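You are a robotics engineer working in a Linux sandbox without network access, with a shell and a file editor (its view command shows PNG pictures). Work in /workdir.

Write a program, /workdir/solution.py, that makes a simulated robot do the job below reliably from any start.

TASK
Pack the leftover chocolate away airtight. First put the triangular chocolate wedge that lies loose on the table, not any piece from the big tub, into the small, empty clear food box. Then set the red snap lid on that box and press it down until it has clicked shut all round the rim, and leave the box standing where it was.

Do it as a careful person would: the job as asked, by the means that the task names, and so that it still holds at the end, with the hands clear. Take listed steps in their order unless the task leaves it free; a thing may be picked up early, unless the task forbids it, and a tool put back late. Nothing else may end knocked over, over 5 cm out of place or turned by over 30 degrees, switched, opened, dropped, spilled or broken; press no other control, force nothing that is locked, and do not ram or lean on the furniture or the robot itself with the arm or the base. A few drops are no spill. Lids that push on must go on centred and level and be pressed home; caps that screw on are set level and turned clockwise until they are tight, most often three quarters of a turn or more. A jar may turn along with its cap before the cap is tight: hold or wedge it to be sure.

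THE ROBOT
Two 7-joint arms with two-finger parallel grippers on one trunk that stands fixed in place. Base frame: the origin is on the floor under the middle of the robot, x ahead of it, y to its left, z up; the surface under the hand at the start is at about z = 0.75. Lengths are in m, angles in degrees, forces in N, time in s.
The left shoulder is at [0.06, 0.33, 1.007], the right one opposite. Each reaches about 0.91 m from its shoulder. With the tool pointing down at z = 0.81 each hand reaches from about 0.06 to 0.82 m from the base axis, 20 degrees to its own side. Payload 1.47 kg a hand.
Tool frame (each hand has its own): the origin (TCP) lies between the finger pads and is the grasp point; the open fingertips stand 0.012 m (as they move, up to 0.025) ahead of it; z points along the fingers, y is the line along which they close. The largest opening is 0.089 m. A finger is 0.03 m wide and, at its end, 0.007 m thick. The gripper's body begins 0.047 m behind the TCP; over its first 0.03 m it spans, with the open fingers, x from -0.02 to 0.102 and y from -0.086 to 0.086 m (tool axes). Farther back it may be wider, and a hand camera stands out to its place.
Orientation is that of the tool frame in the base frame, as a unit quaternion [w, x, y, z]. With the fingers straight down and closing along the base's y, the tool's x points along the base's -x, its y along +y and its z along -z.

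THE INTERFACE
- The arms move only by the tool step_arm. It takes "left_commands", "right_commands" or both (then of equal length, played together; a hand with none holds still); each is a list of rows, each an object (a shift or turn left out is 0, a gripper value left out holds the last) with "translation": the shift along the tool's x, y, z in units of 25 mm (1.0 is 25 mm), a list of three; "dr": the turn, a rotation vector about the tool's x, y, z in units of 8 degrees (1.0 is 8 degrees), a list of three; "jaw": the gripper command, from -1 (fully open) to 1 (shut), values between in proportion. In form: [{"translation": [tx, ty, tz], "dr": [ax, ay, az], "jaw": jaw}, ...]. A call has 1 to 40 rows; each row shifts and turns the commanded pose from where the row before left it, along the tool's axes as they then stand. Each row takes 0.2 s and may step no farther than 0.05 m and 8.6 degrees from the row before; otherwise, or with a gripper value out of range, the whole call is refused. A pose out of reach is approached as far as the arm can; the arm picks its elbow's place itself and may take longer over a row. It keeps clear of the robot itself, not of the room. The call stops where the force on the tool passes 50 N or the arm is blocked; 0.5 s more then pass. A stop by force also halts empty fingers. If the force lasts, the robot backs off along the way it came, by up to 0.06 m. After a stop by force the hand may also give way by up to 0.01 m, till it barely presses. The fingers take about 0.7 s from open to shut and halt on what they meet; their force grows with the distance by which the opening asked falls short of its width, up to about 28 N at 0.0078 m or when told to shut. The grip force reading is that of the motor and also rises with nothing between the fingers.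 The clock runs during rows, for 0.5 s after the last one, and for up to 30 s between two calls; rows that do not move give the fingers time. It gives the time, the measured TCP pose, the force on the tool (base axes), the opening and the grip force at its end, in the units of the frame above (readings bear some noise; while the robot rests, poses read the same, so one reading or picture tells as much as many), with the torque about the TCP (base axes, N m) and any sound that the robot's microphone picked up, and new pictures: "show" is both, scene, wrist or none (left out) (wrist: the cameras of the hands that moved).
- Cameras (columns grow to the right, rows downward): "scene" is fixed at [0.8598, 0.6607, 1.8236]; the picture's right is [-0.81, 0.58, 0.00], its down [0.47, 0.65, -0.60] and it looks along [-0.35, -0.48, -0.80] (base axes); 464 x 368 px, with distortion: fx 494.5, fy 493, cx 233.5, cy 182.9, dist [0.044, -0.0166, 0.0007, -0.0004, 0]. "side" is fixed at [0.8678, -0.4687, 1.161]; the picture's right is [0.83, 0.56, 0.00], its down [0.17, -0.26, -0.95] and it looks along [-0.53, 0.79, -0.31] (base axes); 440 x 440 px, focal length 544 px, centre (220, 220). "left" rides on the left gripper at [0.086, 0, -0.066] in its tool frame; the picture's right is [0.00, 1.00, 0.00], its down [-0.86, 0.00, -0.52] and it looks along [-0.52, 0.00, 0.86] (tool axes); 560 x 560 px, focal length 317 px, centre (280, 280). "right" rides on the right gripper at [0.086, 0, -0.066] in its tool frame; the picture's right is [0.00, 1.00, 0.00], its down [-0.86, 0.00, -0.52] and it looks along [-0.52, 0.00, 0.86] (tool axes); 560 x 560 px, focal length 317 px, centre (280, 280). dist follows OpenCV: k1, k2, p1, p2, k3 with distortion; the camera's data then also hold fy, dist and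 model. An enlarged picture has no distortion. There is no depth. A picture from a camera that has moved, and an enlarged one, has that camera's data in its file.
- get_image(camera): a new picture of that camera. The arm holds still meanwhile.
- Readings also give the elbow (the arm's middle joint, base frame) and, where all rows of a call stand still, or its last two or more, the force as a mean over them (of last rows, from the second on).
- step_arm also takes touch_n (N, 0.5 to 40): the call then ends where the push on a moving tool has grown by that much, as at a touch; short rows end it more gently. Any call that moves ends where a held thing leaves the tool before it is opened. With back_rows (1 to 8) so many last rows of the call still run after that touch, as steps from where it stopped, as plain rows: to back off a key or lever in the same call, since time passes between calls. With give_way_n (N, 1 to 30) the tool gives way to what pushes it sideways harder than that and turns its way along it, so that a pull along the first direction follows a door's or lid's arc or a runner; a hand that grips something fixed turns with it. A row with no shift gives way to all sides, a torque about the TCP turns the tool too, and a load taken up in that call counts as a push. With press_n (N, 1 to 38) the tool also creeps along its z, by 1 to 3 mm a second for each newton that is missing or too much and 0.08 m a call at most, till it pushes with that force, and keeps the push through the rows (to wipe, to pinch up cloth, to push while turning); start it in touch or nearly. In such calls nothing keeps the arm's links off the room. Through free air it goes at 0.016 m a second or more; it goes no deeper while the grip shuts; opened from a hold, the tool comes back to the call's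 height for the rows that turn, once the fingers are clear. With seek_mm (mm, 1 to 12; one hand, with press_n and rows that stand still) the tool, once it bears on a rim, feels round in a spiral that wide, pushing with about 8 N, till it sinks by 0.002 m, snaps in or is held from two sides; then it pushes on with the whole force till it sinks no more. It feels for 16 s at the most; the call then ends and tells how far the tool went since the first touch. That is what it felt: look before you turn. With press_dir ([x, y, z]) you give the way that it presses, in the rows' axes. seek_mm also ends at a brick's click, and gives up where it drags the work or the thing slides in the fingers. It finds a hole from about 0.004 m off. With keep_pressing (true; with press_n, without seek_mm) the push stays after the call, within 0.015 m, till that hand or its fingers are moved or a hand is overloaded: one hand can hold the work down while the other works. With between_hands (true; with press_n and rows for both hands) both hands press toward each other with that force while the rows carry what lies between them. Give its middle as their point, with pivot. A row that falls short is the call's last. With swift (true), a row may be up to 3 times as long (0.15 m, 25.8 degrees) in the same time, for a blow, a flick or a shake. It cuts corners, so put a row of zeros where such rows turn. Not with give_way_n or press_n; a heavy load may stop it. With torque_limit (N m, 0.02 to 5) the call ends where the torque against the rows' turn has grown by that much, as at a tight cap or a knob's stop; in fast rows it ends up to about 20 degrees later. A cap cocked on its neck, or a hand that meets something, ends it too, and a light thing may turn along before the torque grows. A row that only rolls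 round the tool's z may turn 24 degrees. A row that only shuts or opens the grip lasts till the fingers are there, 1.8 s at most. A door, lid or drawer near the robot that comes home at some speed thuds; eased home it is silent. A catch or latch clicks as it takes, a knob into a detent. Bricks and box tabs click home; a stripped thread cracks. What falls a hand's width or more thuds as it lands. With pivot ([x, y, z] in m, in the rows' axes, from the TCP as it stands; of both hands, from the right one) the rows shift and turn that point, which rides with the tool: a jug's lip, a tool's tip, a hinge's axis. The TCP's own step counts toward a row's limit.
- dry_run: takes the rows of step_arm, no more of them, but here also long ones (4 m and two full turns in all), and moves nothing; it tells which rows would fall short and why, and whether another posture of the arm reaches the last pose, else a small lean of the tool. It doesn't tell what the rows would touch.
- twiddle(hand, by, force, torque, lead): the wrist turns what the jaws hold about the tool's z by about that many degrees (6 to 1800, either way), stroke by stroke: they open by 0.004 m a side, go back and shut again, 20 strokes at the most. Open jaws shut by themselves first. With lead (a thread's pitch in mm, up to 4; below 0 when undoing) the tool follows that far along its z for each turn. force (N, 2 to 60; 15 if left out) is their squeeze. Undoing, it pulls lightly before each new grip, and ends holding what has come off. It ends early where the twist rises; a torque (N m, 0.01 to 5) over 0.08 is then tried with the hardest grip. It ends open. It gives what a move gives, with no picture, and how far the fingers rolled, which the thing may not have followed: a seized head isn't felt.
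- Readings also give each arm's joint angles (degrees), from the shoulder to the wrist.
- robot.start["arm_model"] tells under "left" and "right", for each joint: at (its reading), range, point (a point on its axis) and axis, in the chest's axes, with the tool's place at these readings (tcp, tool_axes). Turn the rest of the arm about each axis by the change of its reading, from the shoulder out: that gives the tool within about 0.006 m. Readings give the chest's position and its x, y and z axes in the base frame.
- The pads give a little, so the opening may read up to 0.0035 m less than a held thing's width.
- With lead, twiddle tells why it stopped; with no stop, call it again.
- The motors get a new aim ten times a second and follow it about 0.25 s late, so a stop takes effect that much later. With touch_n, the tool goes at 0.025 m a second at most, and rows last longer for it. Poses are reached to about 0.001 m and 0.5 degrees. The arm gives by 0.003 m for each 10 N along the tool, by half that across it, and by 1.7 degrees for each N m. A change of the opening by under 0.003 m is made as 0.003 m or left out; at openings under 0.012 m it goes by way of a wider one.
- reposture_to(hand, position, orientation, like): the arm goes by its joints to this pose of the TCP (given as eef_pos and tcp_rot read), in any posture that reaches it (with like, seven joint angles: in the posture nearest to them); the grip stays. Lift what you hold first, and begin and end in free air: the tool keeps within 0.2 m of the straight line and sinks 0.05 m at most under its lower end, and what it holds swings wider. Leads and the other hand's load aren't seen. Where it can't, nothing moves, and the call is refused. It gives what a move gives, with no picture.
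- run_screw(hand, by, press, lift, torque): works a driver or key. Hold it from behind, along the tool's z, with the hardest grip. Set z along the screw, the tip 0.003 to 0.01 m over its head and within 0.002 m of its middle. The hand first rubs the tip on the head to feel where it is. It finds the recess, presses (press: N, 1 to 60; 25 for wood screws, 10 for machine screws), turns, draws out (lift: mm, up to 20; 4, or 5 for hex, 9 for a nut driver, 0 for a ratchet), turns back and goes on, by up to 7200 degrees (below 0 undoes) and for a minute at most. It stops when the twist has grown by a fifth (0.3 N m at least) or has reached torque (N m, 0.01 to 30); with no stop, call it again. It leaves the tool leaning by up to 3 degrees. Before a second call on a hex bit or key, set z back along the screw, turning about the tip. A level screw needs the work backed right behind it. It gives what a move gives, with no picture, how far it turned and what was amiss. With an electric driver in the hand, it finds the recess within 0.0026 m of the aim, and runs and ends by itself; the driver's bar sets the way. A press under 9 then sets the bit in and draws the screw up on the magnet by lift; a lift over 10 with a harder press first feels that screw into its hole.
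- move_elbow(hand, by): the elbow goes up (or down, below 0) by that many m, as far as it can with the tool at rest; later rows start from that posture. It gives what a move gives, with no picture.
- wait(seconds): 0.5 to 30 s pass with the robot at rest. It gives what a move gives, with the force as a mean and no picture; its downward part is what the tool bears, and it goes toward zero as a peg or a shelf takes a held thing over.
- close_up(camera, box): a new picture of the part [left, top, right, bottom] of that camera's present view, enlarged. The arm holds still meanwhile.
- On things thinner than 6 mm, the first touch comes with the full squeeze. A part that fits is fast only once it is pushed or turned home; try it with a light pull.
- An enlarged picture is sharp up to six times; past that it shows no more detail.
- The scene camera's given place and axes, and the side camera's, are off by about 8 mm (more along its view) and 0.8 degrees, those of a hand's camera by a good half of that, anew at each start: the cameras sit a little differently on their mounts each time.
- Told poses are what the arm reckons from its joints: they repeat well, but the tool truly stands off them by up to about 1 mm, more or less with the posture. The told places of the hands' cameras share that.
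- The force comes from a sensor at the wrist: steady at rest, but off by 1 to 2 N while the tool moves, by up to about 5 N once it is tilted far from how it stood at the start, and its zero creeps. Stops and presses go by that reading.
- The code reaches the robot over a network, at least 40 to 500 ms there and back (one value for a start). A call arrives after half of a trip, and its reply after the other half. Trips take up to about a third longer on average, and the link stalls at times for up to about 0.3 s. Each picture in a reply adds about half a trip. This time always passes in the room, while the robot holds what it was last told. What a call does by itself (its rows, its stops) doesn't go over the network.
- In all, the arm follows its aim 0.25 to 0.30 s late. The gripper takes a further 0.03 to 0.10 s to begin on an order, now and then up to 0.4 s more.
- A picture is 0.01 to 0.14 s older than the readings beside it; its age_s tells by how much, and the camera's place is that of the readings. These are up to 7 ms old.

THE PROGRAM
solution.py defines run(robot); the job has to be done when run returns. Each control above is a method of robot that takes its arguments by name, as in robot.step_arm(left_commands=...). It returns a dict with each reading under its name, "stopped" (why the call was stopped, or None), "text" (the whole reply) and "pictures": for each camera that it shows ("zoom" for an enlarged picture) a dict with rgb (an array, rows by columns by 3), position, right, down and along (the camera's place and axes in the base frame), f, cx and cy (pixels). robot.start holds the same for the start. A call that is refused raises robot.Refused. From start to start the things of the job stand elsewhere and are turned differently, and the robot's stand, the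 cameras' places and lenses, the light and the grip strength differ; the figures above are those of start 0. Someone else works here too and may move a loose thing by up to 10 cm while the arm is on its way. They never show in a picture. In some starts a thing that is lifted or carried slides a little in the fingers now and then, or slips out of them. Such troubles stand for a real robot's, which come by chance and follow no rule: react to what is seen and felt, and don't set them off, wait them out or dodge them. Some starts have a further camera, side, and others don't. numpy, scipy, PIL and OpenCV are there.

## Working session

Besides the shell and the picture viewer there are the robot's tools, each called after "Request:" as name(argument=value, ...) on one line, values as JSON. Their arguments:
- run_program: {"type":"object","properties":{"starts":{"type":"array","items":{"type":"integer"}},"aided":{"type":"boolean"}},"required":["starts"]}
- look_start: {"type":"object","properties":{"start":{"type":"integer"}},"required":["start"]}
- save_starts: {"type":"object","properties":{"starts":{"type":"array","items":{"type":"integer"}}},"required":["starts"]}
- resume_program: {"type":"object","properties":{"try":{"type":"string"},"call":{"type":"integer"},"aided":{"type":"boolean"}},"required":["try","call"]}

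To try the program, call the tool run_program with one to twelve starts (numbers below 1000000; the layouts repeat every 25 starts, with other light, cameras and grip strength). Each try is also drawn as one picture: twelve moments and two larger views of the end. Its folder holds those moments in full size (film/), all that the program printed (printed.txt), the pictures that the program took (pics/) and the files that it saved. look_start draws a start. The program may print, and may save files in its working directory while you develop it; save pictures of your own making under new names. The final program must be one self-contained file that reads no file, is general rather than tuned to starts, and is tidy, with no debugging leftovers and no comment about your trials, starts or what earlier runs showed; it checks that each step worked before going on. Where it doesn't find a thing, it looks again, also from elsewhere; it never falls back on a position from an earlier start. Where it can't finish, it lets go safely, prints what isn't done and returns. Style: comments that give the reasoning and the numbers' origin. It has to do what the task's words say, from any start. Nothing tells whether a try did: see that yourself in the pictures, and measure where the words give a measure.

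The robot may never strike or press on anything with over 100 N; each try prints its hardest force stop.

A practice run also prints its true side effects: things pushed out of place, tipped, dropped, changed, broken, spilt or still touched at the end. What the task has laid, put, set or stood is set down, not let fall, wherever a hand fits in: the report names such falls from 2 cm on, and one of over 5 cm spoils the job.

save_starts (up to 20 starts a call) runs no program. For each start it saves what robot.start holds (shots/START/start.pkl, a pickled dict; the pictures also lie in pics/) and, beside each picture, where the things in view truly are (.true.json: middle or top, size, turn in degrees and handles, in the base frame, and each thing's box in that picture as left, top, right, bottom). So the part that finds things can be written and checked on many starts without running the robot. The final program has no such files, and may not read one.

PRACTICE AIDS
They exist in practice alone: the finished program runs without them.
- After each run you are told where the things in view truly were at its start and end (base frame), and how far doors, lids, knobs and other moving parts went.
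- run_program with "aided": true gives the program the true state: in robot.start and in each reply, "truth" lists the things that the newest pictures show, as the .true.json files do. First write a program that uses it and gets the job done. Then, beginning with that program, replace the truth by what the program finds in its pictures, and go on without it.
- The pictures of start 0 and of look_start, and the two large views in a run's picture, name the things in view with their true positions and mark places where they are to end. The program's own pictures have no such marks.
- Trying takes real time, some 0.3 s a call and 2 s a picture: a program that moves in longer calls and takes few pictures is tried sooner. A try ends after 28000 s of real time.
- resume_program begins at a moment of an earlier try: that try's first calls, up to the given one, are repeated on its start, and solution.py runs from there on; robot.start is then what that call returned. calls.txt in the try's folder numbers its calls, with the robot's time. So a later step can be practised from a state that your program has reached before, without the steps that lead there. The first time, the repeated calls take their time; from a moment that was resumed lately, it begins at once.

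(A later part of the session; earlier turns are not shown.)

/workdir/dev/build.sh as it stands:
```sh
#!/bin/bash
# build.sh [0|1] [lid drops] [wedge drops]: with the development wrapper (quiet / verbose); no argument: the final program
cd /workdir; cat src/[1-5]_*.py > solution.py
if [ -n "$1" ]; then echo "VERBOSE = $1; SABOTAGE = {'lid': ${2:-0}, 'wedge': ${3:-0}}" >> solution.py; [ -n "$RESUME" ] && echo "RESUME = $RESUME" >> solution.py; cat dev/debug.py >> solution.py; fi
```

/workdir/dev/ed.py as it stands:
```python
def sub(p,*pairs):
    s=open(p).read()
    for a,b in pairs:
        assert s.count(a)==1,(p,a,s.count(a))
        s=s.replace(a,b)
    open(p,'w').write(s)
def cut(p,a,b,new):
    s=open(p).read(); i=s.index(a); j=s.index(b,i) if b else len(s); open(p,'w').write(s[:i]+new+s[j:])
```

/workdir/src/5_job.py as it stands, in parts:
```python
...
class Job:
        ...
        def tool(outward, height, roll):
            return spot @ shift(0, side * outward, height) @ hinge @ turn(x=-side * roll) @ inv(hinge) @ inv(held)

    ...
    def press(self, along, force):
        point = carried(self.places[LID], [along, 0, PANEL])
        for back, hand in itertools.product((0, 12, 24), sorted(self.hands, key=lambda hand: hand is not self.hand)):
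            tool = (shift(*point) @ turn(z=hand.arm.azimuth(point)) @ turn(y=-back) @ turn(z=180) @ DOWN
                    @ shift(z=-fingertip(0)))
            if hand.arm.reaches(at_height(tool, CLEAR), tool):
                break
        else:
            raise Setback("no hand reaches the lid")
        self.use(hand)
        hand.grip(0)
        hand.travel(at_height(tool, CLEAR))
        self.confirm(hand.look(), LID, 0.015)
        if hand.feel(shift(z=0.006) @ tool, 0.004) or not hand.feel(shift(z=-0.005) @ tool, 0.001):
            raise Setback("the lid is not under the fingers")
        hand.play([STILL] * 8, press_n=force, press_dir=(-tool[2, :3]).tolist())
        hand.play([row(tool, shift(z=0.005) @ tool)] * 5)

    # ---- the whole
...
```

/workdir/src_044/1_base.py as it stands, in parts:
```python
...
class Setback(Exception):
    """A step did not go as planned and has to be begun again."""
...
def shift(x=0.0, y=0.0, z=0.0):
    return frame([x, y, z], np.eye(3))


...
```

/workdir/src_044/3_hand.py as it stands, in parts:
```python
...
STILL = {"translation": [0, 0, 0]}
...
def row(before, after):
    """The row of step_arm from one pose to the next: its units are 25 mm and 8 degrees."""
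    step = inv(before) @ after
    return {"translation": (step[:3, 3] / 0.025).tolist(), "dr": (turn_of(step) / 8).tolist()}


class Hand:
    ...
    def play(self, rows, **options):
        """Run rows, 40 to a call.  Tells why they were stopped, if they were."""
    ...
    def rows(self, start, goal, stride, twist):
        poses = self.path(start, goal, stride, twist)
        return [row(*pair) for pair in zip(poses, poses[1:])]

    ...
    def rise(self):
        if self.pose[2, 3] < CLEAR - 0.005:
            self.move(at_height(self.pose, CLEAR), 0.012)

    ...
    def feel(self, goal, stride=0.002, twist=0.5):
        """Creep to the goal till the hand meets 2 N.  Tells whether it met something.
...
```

Request:
run_program(starts=[101,107,108,119,120,121,124], aided=true)

```text
start 101: the program ran to its end; ended at 231 s after 110 calls; force stops 0; side effects: none; picture: runs/046_start101/film.png
truly, at the start (base frame, m): chocolate wedge middle [0.627, 0.454, 0.761], turned -30.0 degrees; food box middle [0.594, 0.235, 0.78], turned 159.0 degrees; lid middle [0.6, -0.104, 0.768], turned -90.0 degrees
truly, at the end (base frame, m): chocolate wedge middle [0.607, 0.239, 0.765], turned 53.0 degrees; food box middle [0.598, 0.235, 0.78], turned 159.0 degrees; lid middle [0.597, 0.235, 0.811], turned -21.0 degrees
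truly, parts that move: gas knob turns from 0 (shut) to 170 (open) degrees: 0 at the start, 0 to 0 on the way, 0 at the end; cartridge lever slides from 0 (shut) to 34 (open) mm: 34 at the start, 34 to 34 on the way, 34 at the end; cartridge cover turns from 0 (shut) to 100 (open) degrees: -0 at the start, -0 to -0 on the way, -0 at the end
   TRUTH t=115.0 lid [0.601, -0.104, 0.768] -90.0 -> [0.628, 0.296, 0.791] -28.0 tilt 45
   FELL rel [-0.01  -0.068] z 0.791 yaw -6 tilt 45 box [0.594, 0.235] 159.0
Done: the wedge is in the box and the lid has clicked shut.
end t=231.1 pictures 26 lid [0.597, 0.235, 0.811] -21.0

start 107: the program ran to its end; ended at 199 s after 100 calls; force stops 0; side effects: none; picture: runs/046_start107/film.png
truly, at the start (base frame, m): chocolate wedge middle [0.677, 0.218, 0.761], turned -1.0 degrees; food box middle [0.524, 0.045, 0.78], turned 93.0 degrees; lid middle [0.495, -0.2, 0.768], turned -90.0 degrees
truly, at the end (base frame, m): chocolate wedge middle [0.535, 0.039, 0.765], turned -12.0 degrees; food box middle [0.527, 0.047, 0.78], turned 93.0 degrees
Done: the wedge is in the box and the lid has clicked shut.
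end t=199.4 pictures 23 lid [0.527, 0.047, 0.809] -87.0

start 108: the program ran to its end; ended at 198 s after 109 calls; force stops 0; side effects: none; picture: runs/046_start108/film.png
truly, at the start (base frame, m): chocolate wedge middle [0.525, 0.477, 0.761], turned -11.0 degrees; food box middle [0.734, 0.251, 0.78], turned -82.0 degrees; lid middle [0.65, -0.098, 0.768], turned -90.0 degrees
truly, at the end (base frame, m): chocolate wedge middle [0.746, 0.244, 0.765], turned -9.0 degrees; food box middle [0.737, 0.25, 0.78], turned -82.0 degrees
truly, parts that move: gas knob turns from 0 (shut) to 170 (open) degrees: 0 at the start, 0 to 0 on the way, 0 at the end; cartridge lever slides from 0 (shut) to 34 (open) mm: 34 at the start, 34 to 34 on the way, 34 at the end; cartridge cover turns from 0 (shut) to 100 (open) degrees: -0 at the start, -0 to -0 on the way, -0 at the end
   TRUTH t=97.2 lid [0.651, -0.099, 0.768] -90.0 -> [0.661, -0.052, 0.768] -88.0 tilt 0
   FELL rel [ 0.29  -0.114] z 0.768 yaw -6 tilt 0 box [0.734, 0.251] -82.0
Done: the wedge is in the box and the lid has clicked shut.
end t=198.1 pictures 24 lid [0.737, 0.25, 0.809] -82.0

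start 119: the program ran to its end; ended at 212 s after 100 calls; force stops 0; side effects: none; picture: runs/046_start119/film.png
truly, at the start (base frame, m): chocolate wedge middle [0.573, 0.284, 0.761], turned 80.0 degrees; food box middle [0.549, 0.1, 0.78], turned -136.0 degrees; lid middle [0.6, -0.232, 0.763], turned -90.0 degrees
truly, at the end (base frame, m): chocolate wedge middle [0.555, 0.112, 0.765], turned 120.0 degrees; food box middle [0.551, 0.102, 0.78], turned -136.0 degrees
Done: the wedge is in the box and the lid has clicked shut.
end t=211.8 pictures 23 lid [0.551, 0.102, 0.809] -136.0

start 120: the program ran to its end; ended at 197 s after 100 calls; force stops 0; side effects: none; picture: runs/046_start120/film.png
truly, at the start (base frame, m): chocolate wedge middle [0.662, 0.242, 0.761], turned -85.0 degrees; food box middle [0.506, 0.12, 0.78], turned 54.0 degrees; lid middle [0.55, -0.134, 0.768], turned -90.0 degrees
truly, at the end (base frame, m): chocolate wedge middle [0.507, 0.108, 0.765], turned -50.0 degrees; food box middle [0.507, 0.121, 0.78], turned 54.0 degrees
Done: the wedge is in the box and the lid has clicked shut.
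end t=196.8 pictures 23 lid [0.507, 0.121, 0.809] -126.0

start 121: the program ran to its end; ended at 196 s after 102 calls; force stops 0; side effects: none; picture: runs/046_start121/film.png
truly, at the start (base frame, m): chocolate wedge middle [0.62, 0.355, 0.761], turned -177.0 degrees; food box middle [0.571, 0.185, 0.78], turned 120.0 degrees; lid middle [0.6, -0.097, 0.768], turned -90.0 degrees
truly, at the end (base frame, m): chocolate wedge middle [0.566, 0.191, 0.765], turned -166.0 degrees; food box middle [0.575, 0.185, 0.78], turned 120.0 degrees
Done: the wedge is in the box and the lid has clicked shut.
end t=195.5 pictures 22 lid [0.575, 0.185, 0.809] -60.0

start 124: the program ran to its end; ended at 221 s after 101 calls; force stops 0; side effects: none; picture: runs/046_start124/film.png
truly, at the start (base frame, m): chocolate wedge middle [0.713, 0.294, 0.761], turned -175.0 degrees; food box middle [0.586, 0.129, 0.78], turned -148.0 degrees; lid middle [0.65, -0.093, 0.768], turned -90.0 degrees
truly, at the end (base frame, m): chocolate wedge middle [0.595, 0.137, 0.765], turned 107.0 degrees; food box middle [0.589, 0.129, 0.78], turned -148.0 degrees
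Done: the wedge is in the box and the lid has clicked shut.
end t=221.2 pictures 23 lid [0.589, 0.129, 0.809] -148.0
```

```bash
cd /workdir; grep -n "snap" -B22 -A8 runs/046_start101/log.txt | cut -c1-170; grep -v " mv " runs/046_start119/log.txt | grep -n " lid" | head -8 | cut -c1-170
```

```text
96-  feel False t=158.7 z 0.8431 short -0.0 F [0.2, 0.5, 0.2] w 0.0127
97-     mv 4 d [2.2 4.6 0.2] off [-0.   1.   0.2] [ 0.12 -0.33  0.06]  at [0.5753 0.1873 0.8433] w 0.0127 t 160.3
98-  feel False t=160.3 z 0.8433 short 0.2 F [-0.4, -0.1, 0.0] w 0.0127
99-     mv 8 d [ 1.3  2.8 -0.9] off [ 0.1  0.9 -0.3] [ 0.05 -0.26 -0.01]  at [0.5766 0.1901 0.8424] w 0.0127 t 162.8
100-  feel False t=162.8 z 0.8424 short -0.5 F [-0.2, -0.2, 0.0] w 0.0127
101-     mv 6 d [ 0.1 -0.2 -5. ] off [0.4 1.  1.3] [-0.01 -0.2  -0.09] STOP at [0.5767 0.1899 0.8374] w 0.0127 t 165.0
102-     mv 2 d [ 0.  -0.2 -0.2] off [ 0.3 -0.1  1.3] [-0.08 -0.05 -0.09]  at [0.5767 0.1897 0.8372] w 0.0127 t 166.3
103-  feel False t=166.3 z 0.8372 short 1.3 F [-0.1, 0.4, 2.1] w 0.0127
104- v21 look_past lid seen 0.62 sup 0.98 col 0.94 at [0.594  0.2354 0.7917] yaw 158.5 tilt 0.9 err [-1.   0.1 -1. ] 0.5 truetilt 1 
105-let_go t=166.3 left
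106-     mv 2 d [-0.4  0.3  0.4] off [-0.1  0.2 -0.3] [ 0.06  0.04 -0.1 ]  at [0.5763 0.19   0.8376] w 0.0127 t 168.0
107-     mv 2 d [-0.1  0.   0. ] off [-0.2  0.2 -0.3] [-0.05  0.06 -0.1 ]  at [0.5762 0.19   0.8376] w 0.0248 t 169.4
108-     mv 5 d [-0.9 -3.   9.7] off [-0.1 -0.4 -0.2] [-0.05  0.06 -0.1 ]  at [0.5753 0.187  0.8473] w 0.0248 t 171.3
109-     mv 4 d [ 0.6  0.  32.9] off [ 0.5 -0.4 -0. ] [-0.05  0.06 -0.1 ]  at [0.5759 0.187  0.8802] w 0.0248 t 172.9
110-     mv 6 d [-35.1  57.7 124.4] off [0.1 0.2 0.2] [-0.19  0.14 -0.22]  at [0.5408 0.2447 1.0046] w 0.0248 t 174.9
111- v22 locate lid seen 0.89 sup 1.00 col 1.00 at [0.5932 0.235  0.7925] yaw 158.2 tilt 1.9 err [-0.6  0.6 -0.2] 0.2 truetilt 0
112-press t=174.9 left 0 18
113-     mv 2 d [0.1 0.  0.1] off [0.2 0.2 0.3] [-0.11  0.26  0.04]  at [0.5409 0.2447 1.0047] w 0.0 t 177.8
114-     mv 5 d [  52.6   -8.9 -125.1] off [-0.3  0.  -0.3] [-0.12  0.15  0.08]  at [0.5935 0.2358 0.8796] w 0.0 t 179.7
115- v23 confirm lid seen 0.81 sup 1.00 col 0.94 at [0.5932 0.2353 0.7914] yaw 158.2 tilt 0.2 err [-0.8  0.3 -1.3] 0.2 truetilt 0 
116-     mv 9 d [  0.3   0.1 -33.1] off [-0.1  0.1  0.1] [-0.14 -0.08  0.12]  at [0.5938 0.2359 0.8465] w 0.0 t 182.8
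117-  feel False t=182.8 z 0.8465 short 0.4 F [0.0, -0.5, 0.4] w 0.0
118:   heard t=185.8 snap
119-     mv 12 d [ 0.7 -0.3 -7.2] off [ 0.9 -0.1  4.3] [-0.01  0.14  0.17] STOP at [0.5945 0.2356 0.8393] w 0.0 t 185.8
120-     mv 5 d [-0.9  0.2  0. ] off [0.1 0.1 4.2] [0.13 0.22 0.04] STOP at [0.5936 0.2358 0.8393] w 0.0 t 187.1
121-  feel True t=187.1 z 0.8393 short 4.2 F [0.3, -0.3, 0.3] w 0.0
122-     mv 8 d [ 2.  -0.2 -0.4] off [ 2.  -0.2 -0.4] [-0.26 -0.32  0.  ]  at [0.5956 0.2356 0.8389] w 0.0 t 189.5
123-     mv 5 d [-1.4  0.5 14.5] off [ -1.4   0.4 -10.5] [-0.01 -0.11  0.  ]  at [0.5942 0.2361 0.8534] w 0.0 t 191.3
124-press t=191.3 left 0.045 14.4
125-     mv 2 d [-0.1  0.1 -0.4] off [ -1.5   0.5 -10.9] [ 0. -0.  0.]  at [0.5941 0.2362 0.853 ] w 0.0 t 192.5
126-     mv 4 d [-0.4 -0.5 27.3] off [ -1.9   0.  -10.6] [ 0.11 -0.01  0.  ]  at [0.5937 0.2357 0.8803] w 0.0 t 194.2
3: v1 locate lid NONE
5: v2 locate lid seen 1.00 sup 0.98 col 1.00 at [ 0.5949 -0.2311  0.752 ] yaw 90.0 tilt 4.8 err [-4.9 -0.6  7.2] -0.0 truetilt 4
22:take t=84.3 left lid
27: v14 locate lid seen 1.00 sup 1.00 col 1.00 at [ 0.599  -0.2307  0.7453] yaw 90.1 tilt 3.9 err [-1.1  0.1  0.5] 0.1 truetilt 4
30: v15 confirm lid seen 0.89 sup 0.98 col 1.00 at [ 0.599  -0.2309  0.7443] yaw 90.0 tilt 4.1 err [-1.  -0.2 -0.4] 0.0 truetilt 4 
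33: v16 confirm lid seen 0.69 sup 0.99 col 1.00 at [ 0.5991 -0.231   0.7439] yaw 90.0 tilt 4.1 err [-1.  -0.3 -0.9] -0.0 truetilt 4 
34: v17 look_past lid seen 0.51 sup 0.98 col 1.00 at [0.5613 0.0848 0.8286] yaw 44.0 tilt 10.3 err [-1.  -0.8 -1.4] 0.0 truetilt 10 
41: v18 look_past lid seen 0.53 sup 0.98 col 1.00 at [0.5484 0.0993 0.7915] yaw 44.2 tilt 0.1 err [-1.6 -0.6 -1.2] 0.2 truetilt 1 
```

```bash
cd /workdir; for d in runs/044_start* runs/046_start*; do echo "$d $(awk '/^press/{p=1} p&&/feel True/{printf "%s/%s ", $5,$11} /heard/{printf "[snap] "} /^end/{print $5,$6,$7,$8}' $d/log.txt)"; done; sed -n '126,150p' runs/046_start101/log.txt | cut -c1-150
```

```text
runs/044_start11 lid [0.344, 0.462, 1.004]
runs/044_start12 0.8396/0.3] [snap] 0.8383/0.5] 0.8384/0.4] lid [0.452, 0.045, 0.809]
runs/044_start13 0.8395/0.8] [snap] 0.8382/0.4] 0.8384/0.7] lid [0.463, 0.285, 0.809]
runs/044_start14 0.8395/0.8] [snap] 0.8384/1.1] 0.8385/1.3] lid [0.492, 0.032, 0.809]
runs/044_start15 0.8391/0.4] [snap] 0.8380/0.4] 0.8380/0.4] lid [0.535, 0.213, 0.809]
runs/044_start16 0.8393/0.7] [snap] 0.8383/0.8] 0.8381/0.5] lid [0.67, 0.125, 0.809]
runs/044_start17 0.8399/0.8] [snap] 0.8383/0.7] 0.8384/0.9] lid [0.627, 0.203, 0.809]
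runs/044_start18 0.8396/0.9] [snap] 0.8382/0.7] 0.8382/0.6] lid [0.68, 0.091, 0.809]
runs/046_start101 [snap] 0.8393/0.3] 0.8393/0.7] 0.8394/0.8] lid [0.597, 0.235, 0.811]
runs/046_start107 0.8399/0.7] [snap] 0.8388/0.2] 0.8387/0.4] lid [0.527, 0.047, 0.809]
runs/046_start108 0.8395/1.3] [snap] 0.8384/0.7] 0.8383/0.8] lid [0.737, 0.25, 0.809]
runs/046_start119 0.8392/0.9] [snap] 0.8380/0.6] 0.8381/0.4] lid [0.551, 0.102, 0.809]
runs/046_start120 0.8395/0.6] [snap] 0.8382/0.4] 0.8382/0.5] lid [0.507, 0.121, 0.809]
runs/046_start121 0.8401/0.1] [snap] 0.8389/0.3] 0.8391/0.4] lid [0.575, 0.185, 0.809]
runs/046_start124 0.8397/1.3] [snap] 0.8380/1.1] 0.8379/1.1] lid [0.589, 0.129, 0.809]
     mv 4 d [-0.4 -0.5 27.3] off [ -1.9   0.  -10.6] [ 0.11 -0.01  0.  ]  at [0.5937 0.2357 0.8803] w 0.0 t 194.2
     mv 3 d [-42.2  16.4  -0.4] off [ -1.8   0.1 -10.7] [ 0.14  0.33 -0.27]  at [0.5515 0.2521 0.8799] w 0.0 t 195.6
 v24 confirm lid seen 0.63 sup 1.00 col 1.00 at [0.5945 0.2348 0.7919] yaw 158.2 tilt 0.1 err [-0.5 -0.2 -0.8] 0.2 truetilt 0 
     mv 9 d [ -0.2   0.2 -35.7] off [ -2.1   0.3 -11.5] [ 0.13  0.22 -0.09]  at [0.5513 0.2523 0.8442] w 0.0 t 198.8
  feel False t=198.8 z 0.8442 short -0.8 F [0.1, -0.2, 0.6] w 0.0
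     mv 11 d [ 0.7  0.  -4.9] off [-1.6  0.6 -6.3] [0.12 0.1  0.1 ] STOP at [0.552  0.2523 0.8393] w 0.0 t 201.3
     mv 6 d [0. 0. 0.] off [0.6 0.2 5.3] [-0.01 -0.11  0.18] STOP at [0.552  0.2523 0.8393] w 0.0 t 202.7
  feel True t=202.7 z 0.8393 short 5.3 F [0.0, 0.0, 0.7] w 0.0
     mv 8 d [ 1.2  0.  -0.4] off [ 1.2  0.  -0.4] [-0.12 -0.11  0.11]  at [0.5532 0.2523 0.8389] w 0.0 t 205.3
     mv 5 d [-1.9  0.  17.6] off [-1.8 -0.1 -7.4] [ 0.   -0.   -0.11]  at [0.5513 0.2523 0.8565] w 0.0 t 207.1
press t=207.1 left -0.045 14.4
     mv 2 d [0. 0. 0.] off [-1.8 -0.1 -7.4] [ 0.12  0.11 -0.11]  at [0.5513 0.2523 0.8565] w 0.0 t 208.3
     mv 3 d [ 0.1 -0.4 23.3] off [-1.7 -0.5 -7.6] [ 0.11 -0.01 -0.11]  at [0.5514 0.2519 0.8798] w 0.0 t 209.7
     mv 4 d [ 84.7 -34.   -0.3] off [-1.9 -0.9 -8.2] [ 0.25  0.21 -0.48]  at [0.6361 0.2179 0.8795] w 0.0 t 211.4
 v25 confirm lid seen 0.73 sup 1.00 col 0.93 at [0.596  0.2352 0.7918] yaw 158.6 tilt 0.3 err [-0.   0.2 -0.9] -0.4 truetilt 0 
     mv 9 d [  0.2   0.1 -33.9] off [-2.  -0.9 -8.1] [ 0.24  0.09 -0.39]  at [0.6363 0.218  0.8456] w 0.0 t 214.5
  feel False t=214.5 z 0.8456 short 0.1 F [0.2, -0.4, 0.4] w 0.0
     mv 12 d [ 0.3 -0.1 -6.3] off [-1.7 -1.  -3.3] [ 0.23 -0.02 -0.31] STOP at [0.6366 0.2179 0.8393] w 0.0 t 217.3
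     mv 5 d [0.2 0.  0.1] off [ 0.5 -0.2  4.9] [-0.01 -0.11  0.09] STOP at [0.6368 0.2179 0.8394] w 0.0 t 219.0
  feel True t=219.0 z 0.8394 short 4.9 F [-0.2, 0.1, 0.8] w 0.0
     mv 8 d [ 1.2  0.  -0.5] off [ 1.2  0.  -0.5] [-0.14 -0.22 -0.  ]  at [0.638  0.2179 0.8389] w 0.0 t 221.4
     mv 5 d [-1.3  0.5 15.8] off [-1.2  0.4 -9.2] [0.13 0.1  0.  ]  at [0.6367 0.2184 0.8547] w 0.0 t 223.2
     mv 4 d [-0.3 -0.2 25.5] off [-1.4  0.2 -9. ] [0.13 0.1  0.  ]  at [0.6364 0.2182 0.8802] w 0.0 t 224.9
     mv 6 d [-92.2  26.1 124. ] off [-0.4 -0.4 -9.1] [ 0.13  0.53 -0.16]  at [0.5442 0.2443 1.0042] w 0.0 t 227.0
 v26 locate lid seen 0.86 sup 1.00 col 1.00 at [0.5962 0.2348 0.7928] yaw 158.6 tilt 1.9 err [-0.6  0.3  0.1] -0.4 truetilt 0
```

```bash
cd /workdir; cat > /tmp/e.py <<'EOF'
exec(open('dev/ed.py').read())
sub('src/5_job.py',
('''        if hand.feel(shift(z=0.006) @ tool, 0.004) or not hand.feel(shift(z=-0.005) @ tool, 0.001):
            raise Setback("the lid is not under the fingers")
        hand.play([STILL] * 8, press_n=force, press_dir=(-tool[2, :3]).tolist())
        hand.play([row(tool, shift(z=0.005) @ tool)] * 5)
''','''        # One slow stroke, so that the push grows steadily; arm and lid yield by up to 0.5 mm a newton.
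        beyond = shift(z=-0.004 - 0.0005 * force) @ tool
        if (hand.feel(shift(z=0.006) @ tool, 0.004)
                or not hand.play(hand.rows(hand.pose, beyond, 0.0008, 1), touch_n=force)):
            raise Setback("the lid is not under the fingers")
        hand.rise()
'''))
EOF
python /tmp/e.py; dev/build.sh 0
```

```text
(no output)
```

Request:
run_program(starts=[101,100,103,104,105,106], aided=true)

```text
start 101: the program ran to its end; ended at 343 s after 167 calls; force stops 0; side effects: none; picture: runs/047_start101/film.png
truly, at the start (base frame, m): chocolate wedge middle [0.627, 0.454, 0.761], turned -30.0 degrees; food box middle [0.594, 0.235, 0.78], turned 159.0 degrees; lid middle [0.6, -0.104, 0.768], turned -90.0 degrees
truly, at the end (base frame, m): chocolate wedge middle [0.606, 0.238, 0.765], turned 54.0 degrees; food box middle [0.596, 0.235, 0.78], turned 160.0 degrees; lid middle [0.596, 0.235, 0.809], turned -20.0 degrees
truly, parts that move: gas knob turns from 0 (shut) to 170 (open) degrees: 0 at the start, 0 to 0 on the way, 0 at the end; cartridge lever slides from 0 (shut) to 34 (open) mm: 34 at the start, 34 to 34 on the way, 34 at the end; cartridge cover turns from 0 (shut) to 100 (open) degrees: -0 at the start, -0 to -0 on the way, -0 at the end
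  SETBACK t=125.6 v17 the box is no longer in sight or in reach
   TRUTH t=180.6 lid [0.6, -0.104, 0.768] -89.0 -> [0.603, 0.131, 0.768] -12.0 tilt 0
   FELL rel [-0.046  0.094] z 0.768 yaw 9 tilt 0 box [0.594, 0.235] 159.0
   FELL rel [-0.057  0.121] z 0.768 yaw 0 tilt 0 box [0.595, 0.236] 160.0
   FELL rel [-0.022  0.067] z 0.79 yaw 8 tilt 45 box [0.595, 0.236] 160.0
Done: the wedge is in the box and the lid has clicked shut.
end t=342.9 pictures 44 lid [0.596, 0.235, 0.809] -20.0

start 100: the program ran to its end; ended at 179 s after 85 calls; force stops 0; side effects: none; picture: runs/047_start100/film.png
truly, at the start (base frame, m): chocolate wedge middle [0.698, 0.156, 0.761], turned 20.0 degrees; food box middle [0.519, 0.143, 0.78], turned -170.0 degrees; lid middle [0.6, -0.023, 0.768], turned -90.0 degrees
truly, at the end (base frame, m): chocolate wedge middle [0.53, 0.148, 0.765], turned 84.0 degrees; food box middle [0.522, 0.143, 0.78], turned -171.0 degrees
truly, parts that move: cartridge lever slides from 0 (shut) to 34 (open) mm: 34 at the start, 34 to 34 on the way, 34 at the end
Done: the wedge is in the box and the lid has clicked shut.
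end t=178.9 pictures 21 lid [0.522, 0.143, 0.811] 9.0

start 103: the program ran to its end; ended at 229 s after 107 calls; force stops 0; side effects: none; picture: runs/047_start103/film.png
truly, at the start (base frame, m): chocolate wedge middle [0.715, 0.282, 0.761], turned 116.0 degrees; food box middle [0.707, -0.056, 0.78], turned -82.0 degrees; lid middle [0.544, -0.2, 0.768], turned -90.0 degrees
truly, at the end (base frame, m): chocolate wedge middle [0.698, -0.047, 0.765], turned 164.0 degrees; food box middle [0.709, -0.055, 0.78], turned -82.0 degrees
truly, parts that move: gas knob turns from 0 (shut) to 170 (open) degrees: 0 at the start, 0 to 0 on the way, 0 at the end; cartridge cover turns from 0 (shut) to 100 (open) degrees: -0 at the start, -0 to -0 on the way, -0 at the end
  SETBACK t=170.4 v20 the lid is not under the fingers
  SETBACK t=187.2 v22 the lid is not under the fingers
  SETBACK t=204.2 v24 the lid is not under the fingers
  SETBACK t=221.1 v26 the lid is not under the fingers
Not done: the wedge is in the box, but the lid is not snapped shut on it.
end t=228.6 pictures 26 lid [0.709, -0.055, 0.809] -82.0

start 104: the program ran to its end; ended at 166 s after 84 calls; force stops 0; side effects: none; picture: runs/047_start104/film.png
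truly, at the start (base frame, m): chocolate wedge middle [0.661, 0.259, 0.761], turned 143.0 degrees; food box middle [0.517, 0.192, 0.78], turned -81.0 degrees; lid middle [0.6, -0.086, 0.768], turned -90.0 degrees
truly, at the end (base frame, m): chocolate wedge middle [0.514, 0.199, 0.765], turned 173.0 degrees; food box middle [0.52, 0.191, 0.78], turned -81.0 degrees; lid middle [0.52, 0.191, 0.811], turned -81.0 degrees
truly, parts that move: gas knob turns from 0 (shut) to 170 (open) degrees: 0 at the start, 0 to 0 on the way, 0 at the end; cartridge lever slides from 0 (shut) to 34 (open) mm: 34 at the start, 34 to 34 on the way, 34 at the end; cartridge cover turns from 0 (shut) to 100 (open) degrees: -0 at the start, -0 to -0 on the way, -0 at the end
Done: the wedge is in the box and the lid has clicked shut.
end t=166.2 pictures 20 lid [0.52, 0.191, 0.811] -81.0

start 105: the program ran to its end; ended at 216 s after 95 calls; force stops 0; side effects: none; picture: runs/047_start105/film.png
truly, at the start (base frame, m): chocolate wedge middle [0.697, 0.175, 0.761], turned 101.0 degrees; food box middle [0.516, 0.154, 0.78], turned -151.0 degrees; lid middle [0.6, -0.037, 0.768], turned -90.0 degrees
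truly, at the end (base frame, m): chocolate wedge middle [0.523, 0.163, 0.765], turned 103.0 degrees; food box middle [0.516, 0.155, 0.78], turned -151.0 degrees
Done: the wedge is in the box and the lid has clicked shut.
end t=215.8 pictures 22 lid [0.516, 0.155, 0.809] 29.0

start 106: the program ran to its end; ended at 258 s after 132 calls; force stops 0; side effects: none; picture: runs/047_start106/film.png
truly, at the start (base frame, m): chocolate wedge middle [0.666, 0.241, 0.761], turned 172.0 degrees; food box middle [0.553, 0.087, 0.78], turned 171.0 degrees; lid middle [0.55, -0.174, 0.768], turned -90.0 degrees
truly, at the end (base frame, m): chocolate wedge middle [0.546, 0.081, 0.765], turned -125.0 degrees; food box middle [0.557, 0.086, 0.78], turned 171.0 degrees
truly, parts that move: kitchen scale tare button slides from 0 (shut) to 2 (open) mm: -0 at the start, -0 to -0 on the way, -0 at the end; cartridge lever slides from 0 (shut) to 34 (open) mm: 34 at the start, 34 to 34 on the way, 34 at the end; gas knob turns from 0 (shut) to 170 (open) degrees: 0 at the start, 0 to 0 on the way, 0 at the end; cartridge cover turns from 0 (shut) to 100 (open) degrees: -0 at the start, -0 to -0 on the way, -0 at the end
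   TRUTH t=122.9 lid [0.551, -0.174, 0.768] -90.0 -> [0.554, -0.021, 0.768] -10.0 tilt 0
   FELL rel [-0.018  0.107] z 0.768 yaw -1 tilt 0 box [0.553, 0.087] 171.0
   FELL rel [-0.    -0.017] z 0.815 yaw 0 tilt 12 box [0.553, 0.087] 171.0
Done: the wedge is in the box and the lid has clicked shut.
end t=257.9 pictures 34 lid [0.557, 0.086, 0.809] -9.0
```

```bash
cd /workdir; for s in 100 103 104 105; do echo == $s; awk '/^press/{p=1} p' runs/047_start$s/log.txt | grep -E "STOP|heard|feel|SETB|mv [23][0-9] " | head -8 | cut -c1-150; done
```

```text
== 100
  feel False t=143.2 z 0.8473 short 0.7 F [-0.1, 0.0, -0.3] w 0.0
   heard t=148.6 snap
     mv 25 d [ 1.2  0.1 -8. ] off [ 0.1  0.1 10.9] [-0.06 -0.33  0.15] STOP at [0.5197 0.1435 0.8393] w 0.0 t 148.6
  feel False t=155.5 z 0.8458 short 0.2 F [0.0, -0.2, -0.3] w 0.0
     mv 22 d [ 0.6  0.  -6.6] off [-0.3 -0.4  9.9] [-0.11  0.02 -0.17] STOP at [0.5641 0.1515 0.8392] w 0.0 t 160.3
  feel False t=167.3 z 0.8449 short -0.2 F [0.0, 0.2, -0.1] w 0.0
     mv 22 d [ 0.7 -0.2 -5.5] off [-1.3 -0.2 10.7] [ 0.11 -0.02  0.4 ] STOP at [0.4762 0.135  0.8394] w 0.0 t 171.5
== 103
  feel False t=164.9 z 0.8456 short 0.2 F [0.1, 0.1, 0.4] w 0.0
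   heard t=170.4 snap
     mv 24 d [ 0.7  0.2 -7.6] off [ 0.9 -0.3 11.5] [ 0.14 -0.26 -0.25]  at [ 0.7086 -0.0554  0.838 ] w 0.0 t 170.4
  SETBACK t=170.4 v20 the lid is not under the fingers
  feel False t=181.7 z 0.8448 short -0.0 F [0.2, -0.2, 0.3] w 0.0
     mv 24 d [ 1.  1. -7.] off [ 0.4 -0.8 12.2] [ 0.24 -0.44 -0.39]  at [ 0.7091 -0.0557  0.8378] w 0.0 t 187.2
  SETBACK t=187.2 v22 the lid is not under the fingers
  feel False t=198.4 z 0.8453 short 0.3 F [-0.2, 0.1, 0.2] w 0.0
== 104
  feel False t=132.2 z 0.8473 short 0.6 F [-0.2, 0.1, -0.2] w 0.0
   heard t=137.1 snap
     mv 25 d [ 0.8 -0.3 -7.4] off [ 1.1  0.2 12.5] [ 0.2  -0.21 -0.54] STOP at [0.5201 0.1919 0.8399] w 0.0 t 137.1
  feel False t=143.7 z 0.8452 short -0.4 F [0.3, 0.4, -0.4] w 0.0
     mv 21 d [ 0.3 -0.1 -5.2] off [-0.2 -0.1 11. ] [-0.08  0.26  0.6 ] STOP at [0.5121 0.2357 0.84  ] w 0.0 t 147.8
  feel False t=154.6 z 0.8449 short -0.5 F [0.1, 0.5, -0.3] w 0.0
     mv 21 d [ 0.6 -0.2 -4.8] off [ 0.1 -0.  11.5] [-0.25 -0.07 -0.42] STOP at [0.5273 0.1469 0.8401] w 0.0 t 158.9
== 105
  feel False t=176.6 z 0.8466 short 0.6 F [0.3, 0.2, 0.1] w 0.0
   heard t=182.1 snap
     mv 25 d [ 1.4 -0.3 -7.9] off [ 0.2 -1.2 11.4] [-0.07 -0.32  0.19] STOP at [0.5151 0.1552 0.8387] w 0.0 t 182.1
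  feel False t=189.9 z 0.8459 short 0.1 F [0.2, 0.3, 0.1] w 0.0
     mv 22 d [ 0.6 -0.6 -7.2] off [ 1.3 -0.1  9. ] [ 0.02  0.11 -0.25] STOP at [0.5545 0.1777 0.8387] w 0.0 t 195.0
  feel False t=203.3 z 0.8441 short -0.1 F [0.1, 0.4, 0.1] w 0.0
     mv 22 d [-0.1 -0.5 -5.6] off [-0.3 -1.3 10.7] [-0.36 -0.07  0.23] STOP at [0.4756 0.1336 0.8385] w 0.0 t 207.8
```

```bash
cd /workdir; grep -E " 14[0-9]\.[0-9] s" runs/047_start100/calls.txt; grep -E " 16[0-9]\.[0-9] s" runs/047_start103/calls.txt; grep "^press" runs/047_start10[03]/log.txt | head -5
cat > dev/ptest.py <<'EOF'
def run(robot):
    side = 'left' if robot.start['left_eef_pos'][2] < robot.start['right_eef_pos'][2] else 'right'
    out = []
    def go(d, n=1):
        r = robot.step_arm(**{side + '_commands': [{'translation': [0, 0, d / 25]}] + [{'translation': [0, 0, 0]}] * n})
        out.append(f"{1000 * (r[side + '_eef_pos'][2] - 0.83):.1f}/{r[side + '_wrist_force'][2]:.1f}" + (' SNAP' if r.get('heard') else ''))
    go(5)
    for i in range(14): go(0.7)
    out.append('| up')
    for i in range(10): go(-1)
    print(' '.join(out))
EOF
cp dev/ptest.py solution.py
```

```text
66 140.5 s step_arm
67 140.6 s get_image
68 143.2 s step_arm
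69 148.6 s step_arm
73 160.3 s step_arm
74 162.1 s step_arm
75 162.3 s get_image
76 164.9 s step_arm
runs/047_start100/log.txt:press t=136.3 left 0 18
runs/047_start100/log.txt:press t=150.3 left 0.045 14.4
runs/047_start100/log.txt:press t=162.0 left -0.045 14.4
runs/047_start103/log.txt:press t=158.0 right 0 18
runs/047_start103/log.txt:press t=175.0 right 0 18
```

Request:
resume_program(try="047_start100", call=68, aided=true)

```text
start 100: the program ran to its end; ended at 171 s after 25 calls; force stops 0; side effects: none; picture: runs/048_start100/film.png
truly, at the start (base frame, m): chocolate wedge middle [0.698, 0.156, 0.761], turned 20.0 degrees; food box middle [0.519, 0.143, 0.78], turned -170.0 degrees; lid middle [0.6, -0.023, 0.768], turned -90.0 degrees
truly, at the end (base frame, m): chocolate wedge middle [0.528, 0.148, 0.765], turned 85.0 degrees; food box middle [0.52, 0.143, 0.78], turned -170.0 degrees; lid middle [0.519, 0.143, 0.811], turned 10.0 degrees; chopping board middle [0.858, 0.325, 0.754], turned -93.0 degrees; cartridge lever middle [0.919, 0.237, 0.784], slid to 0.034 (shut 0.0, open 0.034); foil wrapper middle [0.918, 0.073, 0.751], its own corners [[0.869, 0.081, 0.751], [0.897, 0.028, 0.751], [0.967, 0.065, 0.75], [0.939, 0.118, 0.751]], 100% lying open; foil wrapper middle [0.921, 0.067, 0.751], its own corners [[0.871, 0.063, 0.751], [0.911, 0.018, 0.751], [0.971, 0.071, 0.751], [0.931, 0.116, 0.751]], 100% lying open; foil wrapper middle [0.924, 0.065, 0.751], its own corners [[0.874, 0.067, 0.751], [0.908, 0.018, 0.751], [0.974, 0.063, 0.751], [0.94, 0.112, 0.751]], 100% lying open; gas knob middle [0.919, 0.293, 0.798], turned to 0.0 degrees (shut 0.0, open 170.0)
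truly, parts that move: cartridge lever slides from 0 (shut) to 34 (open) mm: 34 at the start, 34 to 34 on the way, 34 at the end; gas knob turns from 0 (shut) to 170 (open) degrees: 0 at the start, 0 to 0 on the way, 0 at the end; cartridge cover turns from 0 (shut) to 100 (open) degrees: -0 at the start, -0 to -0 on the way, -0 at the end
12.2/-0.3 11.1/-0.1 11.2/-0.2 10.0/-0.2 9.3/0.3 9.2/0.3 9.1/2.1 9.1/3.8 8.9/5.9 8.9/5.7 8.9/7.4 8.9/7.1 8.8/9.2 8.6/10.6 8.6/10.5 | up 8.6/10.5 8.7/9.2 8.8/7.1 8.8/5.7 9.0/3.8 9.1/2.4 9.2/0.5 10.3/-0.3 SNAP 11.3/-0.1 12.5/-0.4
```

Request:
resume_program(try="047_start103", call=76, aided=true)

```text
start 103: the program ran to its end; ended at 193 s after 25 calls; force stops 0; side effects: none; picture: runs/049_start103/film.png
truly, at the start (base frame, m): chocolate wedge middle [0.715, 0.282, 0.761], turned 116.0 degrees; food box middle [0.707, -0.056, 0.78], turned -82.0 degrees; lid middle [0.544, -0.2, 0.768], turned -90.0 degrees
truly, at the end (base frame, m): chocolate wedge middle [0.697, -0.047, 0.765], turned 164.0 degrees; food box middle [0.708, -0.056, 0.78], turned -82.0 degrees; lid middle [0.708, -0.056, 0.811], turned -82.0 degrees; label strip middle [0.902, -0.212, 0.751], its own corners [[0.85, -0.181, 0.75], [0.854, -0.249, 0.75], [0.954, -0.243, 0.75], [0.95, -0.176, 0.75]], 100% lying open; foil wrapper middle [0.968, 0.023, 0.751], its own corners [[0.919, 0.031, 0.751], [0.947, -0.022, 0.751], [1.017, 0.015, 0.75], [0.989, 0.068, 0.751]], 100% lying open; foil wrapper middle [0.971, 0.017, 0.751], its own corners [[0.921, 0.013, 0.751], [0.961, -0.032, 0.751], [1.021, 0.02, 0.751], [0.982, 0.066, 0.751]], 100% lying open; foil wrapper middle [0.974, 0.015, 0.751], its own corners [[0.924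, 0.017, 0.751], [0.958, -0.032, 0.751], [1.024, 0.012, 0.751], [0.99, 0.062, 0.751]], 100% lying open; label sheet middle [1.003, -0.016, 0.75], its own corners [[0.801, 0.128, 0.75], [0.807, -0.169, 0.751], [1.205, -0.161, 0.75], [1.199, 0.136, 0.75]], 100% lying open; gold pouch middle [1.038, -0.102, 0.751], its own corners [[0.967, -0.071, 0.75], [0.981, -0.156, 0.751], [1.109, -0.133, 0.751], [1.095, -0.049, 0.751]], 100% lying open; gold pouch middle [1.041, -0.11, 0.751], its own corners [[0.968, -0.082, 0.751], [0.986, -0.166, 0.751], [1.113, -0.139, 0.75], [1.096, -0.055, 0.751]], 100% lying open; gold pouch middle [1.034, -0.152, 0.751], its own corners [[0.966, -0.114, 0.751], [0.972, -0.2, 0.75], [1.102, -0.191, 0.75], [1.096, -0.105, 0.75]], 100% lying open; gold pouch middle [1.045, -0.122, 0.752], its own corners [[0.971, -0.099, 0.752], [0.994, -0.181, 0.751], [1.119, -0.146, 0.75], [1.096, -0.063, 0.751]], 100% lying open; cartridge lever middle [0.969, 0.187, 0.784], slid to 0.034 (shut 0.0, open 0.034); chopping board middle [0.908, 0.275, 0.754], turned -93.0 degrees; gas knob middle [0.969, 0.243, 0.798], turned to 0.0 degrees (shut 0.0, open 170.0); kitchen scale middle [0.875, -0.44, 0.759], turned -90.0 degrees
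truly, parts that move: cartridge lever slides from 0 (shut) to 34 (open) mm: 34 at the start, 34 to 34 on the way, 34 at the end; gas knob turns from 0 (shut) to 170 (open) degrees: 0 at the start, 0 to 0 on the way, 0 at the end; cartridge cover turns from 0 (shut) to 100 (open) degrees: -0 at the start, -0 to -0 on the way, -0 at the end; kitchen scale tare button slides from 0 (shut) to 2 (open) mm: -0 at the start, -0 to -0 on the way, -0 at the end
10.7/0.2 9.6/0.4 9.7/0.3 9.3/1.8 9.2/2.7 9.2/4.3 9.1/5.4 9.1/5.4 9.1/6.6 9.1/8.1 9.1/8.1 9.0/8.8 9.0/10.1 9.0/9.9 8.9/11.3 | up 9.0/10.2 9.0/8.8 9.1/7.9 9.2/6.5 9.2/5.3 9.3/4.4 9.3/3.3 9.3/3.2 9.4/1.3 11.1/0.2 SNAP
```

```bash
cd /workdir; cat > dev/ptest.py <<'EOF'
def run(robot):
    side = 'left' if robot.start['left_eef_pos'][2] < robot.start['right_eef_pos'][2] else 'right'
    out = []
    def go(d, n=1):
        r = robot.step_arm(**{side + '_commands': [{'translation': [0, 0, d / 25]}] + [{'translation': [0, 0, 0]}] * n})
        out.append(f"{1000 * (r[side + '_eef_pos'][2] - 0.83):.1f}/{r[side + '_wrist_force'][2]:.1f}" + (' SNAP' if r.get('heard') else ''))
        return r[side + '_wrist_force'][2]
    go(5); go(5)
    for i in range(30):
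        if go(1.2) > 30: break
    out.append('| up')
    for i in range(8): go(-4)
    robot.step_arm(**{side + '_commands': [{'translation': [0, 0, -1]}] * 4})
    print(' '.join(out))
EOF
cp dev/ptest.py solution.py; grep -E " 13[0-3]\.[0-9] s" runs/047_start104/calls.txt
```

```text
67 132.2 s step_arm
```

Request:
resume_program(try="047_start100", call=68)

```text
start 100: the program ran to its end; ended at 172 s after 26 calls; force stops 0; side effects: none; picture: runs/050_start100/film.png
truly, at the start (base frame, m): chocolate wedge middle [0.698, 0.156, 0.761], turned 20.0 degrees; food box middle [0.519, 0.143, 0.78], turned -170.0 degrees; lid middle [0.6, -0.023, 0.768], turned -90.0 degrees
truly, at the end (base frame, m): chocolate wedge middle [0.529, 0.148, 0.765], turned 85.0 degrees; food box middle [0.52, 0.143, 0.78], turned -170.0 degrees; lid middle [0.52, 0.143, 0.809], turned 10.0 degrees; chopping board middle [0.858, 0.325, 0.754], turned -93.0 degrees
12.2/-0.3 9.2/3.4 9.1/4.7 9.0/6.6 8.9/8.4 8.8/10.4 7.5/12.6 SNAP 7.5/14.7 7.4/16.0 7.8/16.9 7.8/19.0 7.7/20.7 7.5/24.8 7.5/25.7 7.4/27.7 7.4/29.7 7.4/30.9 | up 7.5/25.1 7.6/17.1 7.8/9.6 7.9/3.9 8.9/0.0 13.2/-0.3 17.2/0.0 21.4/-0.3
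```

```bash
cd /workdir; cat > solution.py <<'EOF'
def run(robot):
    side = 'left' if robot.start['left_eef_pos'][2] < robot.start['right_eef_pos'][2] else 'right'
    out = []
    def go(d, n=1, **k):
        r = robot.step_arm(**{side + '_commands': [{'translation': [0, 0, d / 25]}] + [{'translation': [0, 0, 0]}] * n}, **k)
        out.append(f"{1000 * (r[side + '_eef_pos'][2] - 0.83):.1f}/{r[side + '_wrist_force'][2]:.1f}" + (f" {r['heard']}" if r.get('heard') else ''))
        if r.get('heard'): print(r['text'][-400:])
        return r[side + '_wrist_force'][2]
    go(5); go(5); go(-5); go(-2)
    out.append('| again')
    go(5)
    for i in range(30):
        if go(2.5, 3) > 38: break
    out.append('| up')
    for i in range(6): go(-6)
    robot.step_arm(**{side + '_commands': [{'translation': [0, 0, -1]}] * 4})
    print(' '.join(out))
EOF
```

```text
(no output)
```

Request:
resume_program(try="047_start100", call=68)

```text
start 100: the program ran to its end; ended at 172 s after 22 calls; force stops 0; side effects: none; picture: runs/051_start100/film.png
truly, at the start (base frame, m): chocolate wedge middle [0.698, 0.156, 0.761], turned 20.0 degrees; food box middle [0.519, 0.143, 0.78], turned -170.0 degrees; lid middle [0.6, -0.023, 0.768], turned -90.0 degrees
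truly, at the end (base frame, m): chocolate wedge middle [0.528, 0.148, 0.765], turned 85.0 degrees; food box middle [0.519, 0.143, 0.78], turned -170.0 degrees; lid middle [0.519, 0.143, 0.811], turned 10.0 degrees; chopping board middle [0.858, 0.325, 0.754], turned -93.0 degrees
ist_force: [-0.1, 0.0, 0.2]
right_torque: [0.0, -0.03, 0.0]
right_gripper_width: 0.0887
right_gripper_force: 0.0
right_joint angles: [-30.4, -28.1, 0.0, 129.9, 0.0, 78.0, -30.3]
right_elbow: [-0.0191, -0.2839, 1.2898]
left joints allow a turn about the tool's z of: [210.0, -180.0]
chest position: [-0.0001, -0.0001, 1.0071]
chest axes: [[1.0, 0.0, 0.0], [0.0, 1.0, 0.0], [0.0, 0.0, 1.0]]
heard: snap
12.2/-0.3 9.2/3.4 12.0/-0.2 snap 14.4/-0.2 | again 9.5/0.5 9.3/5.7 9.2/9.1 9.1/12.2 9.0/17.5 8.8/21.1 8.7/26.6 8.6/29.7 8.4/33.1 8.3/38.0 8.4/41.3 | up 8.5/31.7 8.7/20.2 8.9/9.3 9.4/2.0 13.9/-0.2 19.8/0.0
```

```bash
cd /workdir; for d in runs/044_start1[2-8] runs/046_start* runs/047_start*; do n=$(grep -n "^let_go" $d/log.txt | tail -1 | cut -d: -f1); echo "${d#runs/} $(sed -n "$((n-3)),$((n+1))p" $d/log.txt | awk '/feel/{printf "feel %s short %s Fz %s ", $2,$7,$11} /look_past/{for(i=1;i<=NF;i++) if($i=="at") printf "z %s %s ", $(i+3),$(i+4); printf "err..%s ", $(NF-3)} / mv /{l=$0} END{sub(/ off.*/,"",l); print l}')"; done
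```

```text
044_start12 feel False short 1.6 Fz 2.0] z 0.7916] yaw err..-1.1]      mv 2 d [-0.4 -0.1  0.6]
044_start13 feel True short 1.6 Fz 1.3] z 0.7917] yaw err..]      mv 2 d [-0.3 -0.2  2. ]
044_start14 feel True short 2.3 Fz 1.0] z 0.792 ] err..-0.7]      mv 2 d [0.2 0.1 1.8]
044_start15 feel True short 1.8 Fz 0.2] z 0.7915] yaw err..-1.2]      mv 2 d [ 0.  -0.1  2. ]
044_start16 feel True short 4.1 Fz 1.3] z 0.7943] yaw err..0.6]      mv 2 d [-0.1 -0.3  1.6]
044_start17 feel True short 1.7 Fz 0.4] z 0.792 ] err..-0.7]      mv 2 d [ 0.1 -0.2  2.3]
044_start18 feel True short 1.5 Fz 0.6] z 0.7919] yaw err..-0.8]      mv 2 d [-0.1 -0.2  2.2]
046_start101 feel False short 1.3 Fz 2.1] z 0.7917] yaw err..]      mv 2 d [-0.4  0.3  0.4]
046_start107 feel True short 1.8 Fz 0.2] z 0.7918] yaw err..-0.9]      mv 2 d [-0.2 -0.2  2. ]
046_start108 feel False short 1.6 Fz 1.8] z 0.7916] yaw err..-1.1]      mv 2 d [-0.3 -0.2 -0.1]
046_start119 feel True short 2.1 Fz 0.6] z 0.7915] yaw err..-1.2]      mv 2 d [0.1 0.  1.7]
046_start120 feel True short 2.0 Fz 0.8] z 0.792 ] err..-0.7]      mv 2 d [0.  0.1 2. ]
046_start121 feel True short 2.5 Fz 0.6] z 0.7924] yaw err..-0.3]      mv 2 d [0.1 0.  2. ]
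046_start124 feel True short 1.7 Fz 1.0] z 0.7917] yaw err..]      mv 2 d [-0.2  0.1  2. ]
047_start100 feel False short 1.6 Fz 0.7] z 0.7916] yaw err..-1.1]      mv 2 d [ 0.  -0.1  1. ]
047_start101 feel True short 1.4 Fz 0.7] z 0.7915] yaw err..-1.2]      mv 2 d [0.  0.  2.2]
047_start103 feel True short 2.0 Fz 1.2] z -0.0562 0.7919] err..-0.8]      mv 2 d [ 0.  -0.1  1.9]
047_start104 feel True short 1.3 Fz 0.5] z 0.7918] yaw err..-0.9]      mv 2 d [-0.1 -0.1  2.1]
047_start105 feel True short 2.2 Fz 0.9] z 0.7924] yaw err..-0.3]      mv 2 d [-0.3  0.2  2.1]
047_start106 feel False short 1.0 Fz 1.6] z 0.7912] yaw err..-1.5]      mv 2 d [0.1 0.  0.5]
```

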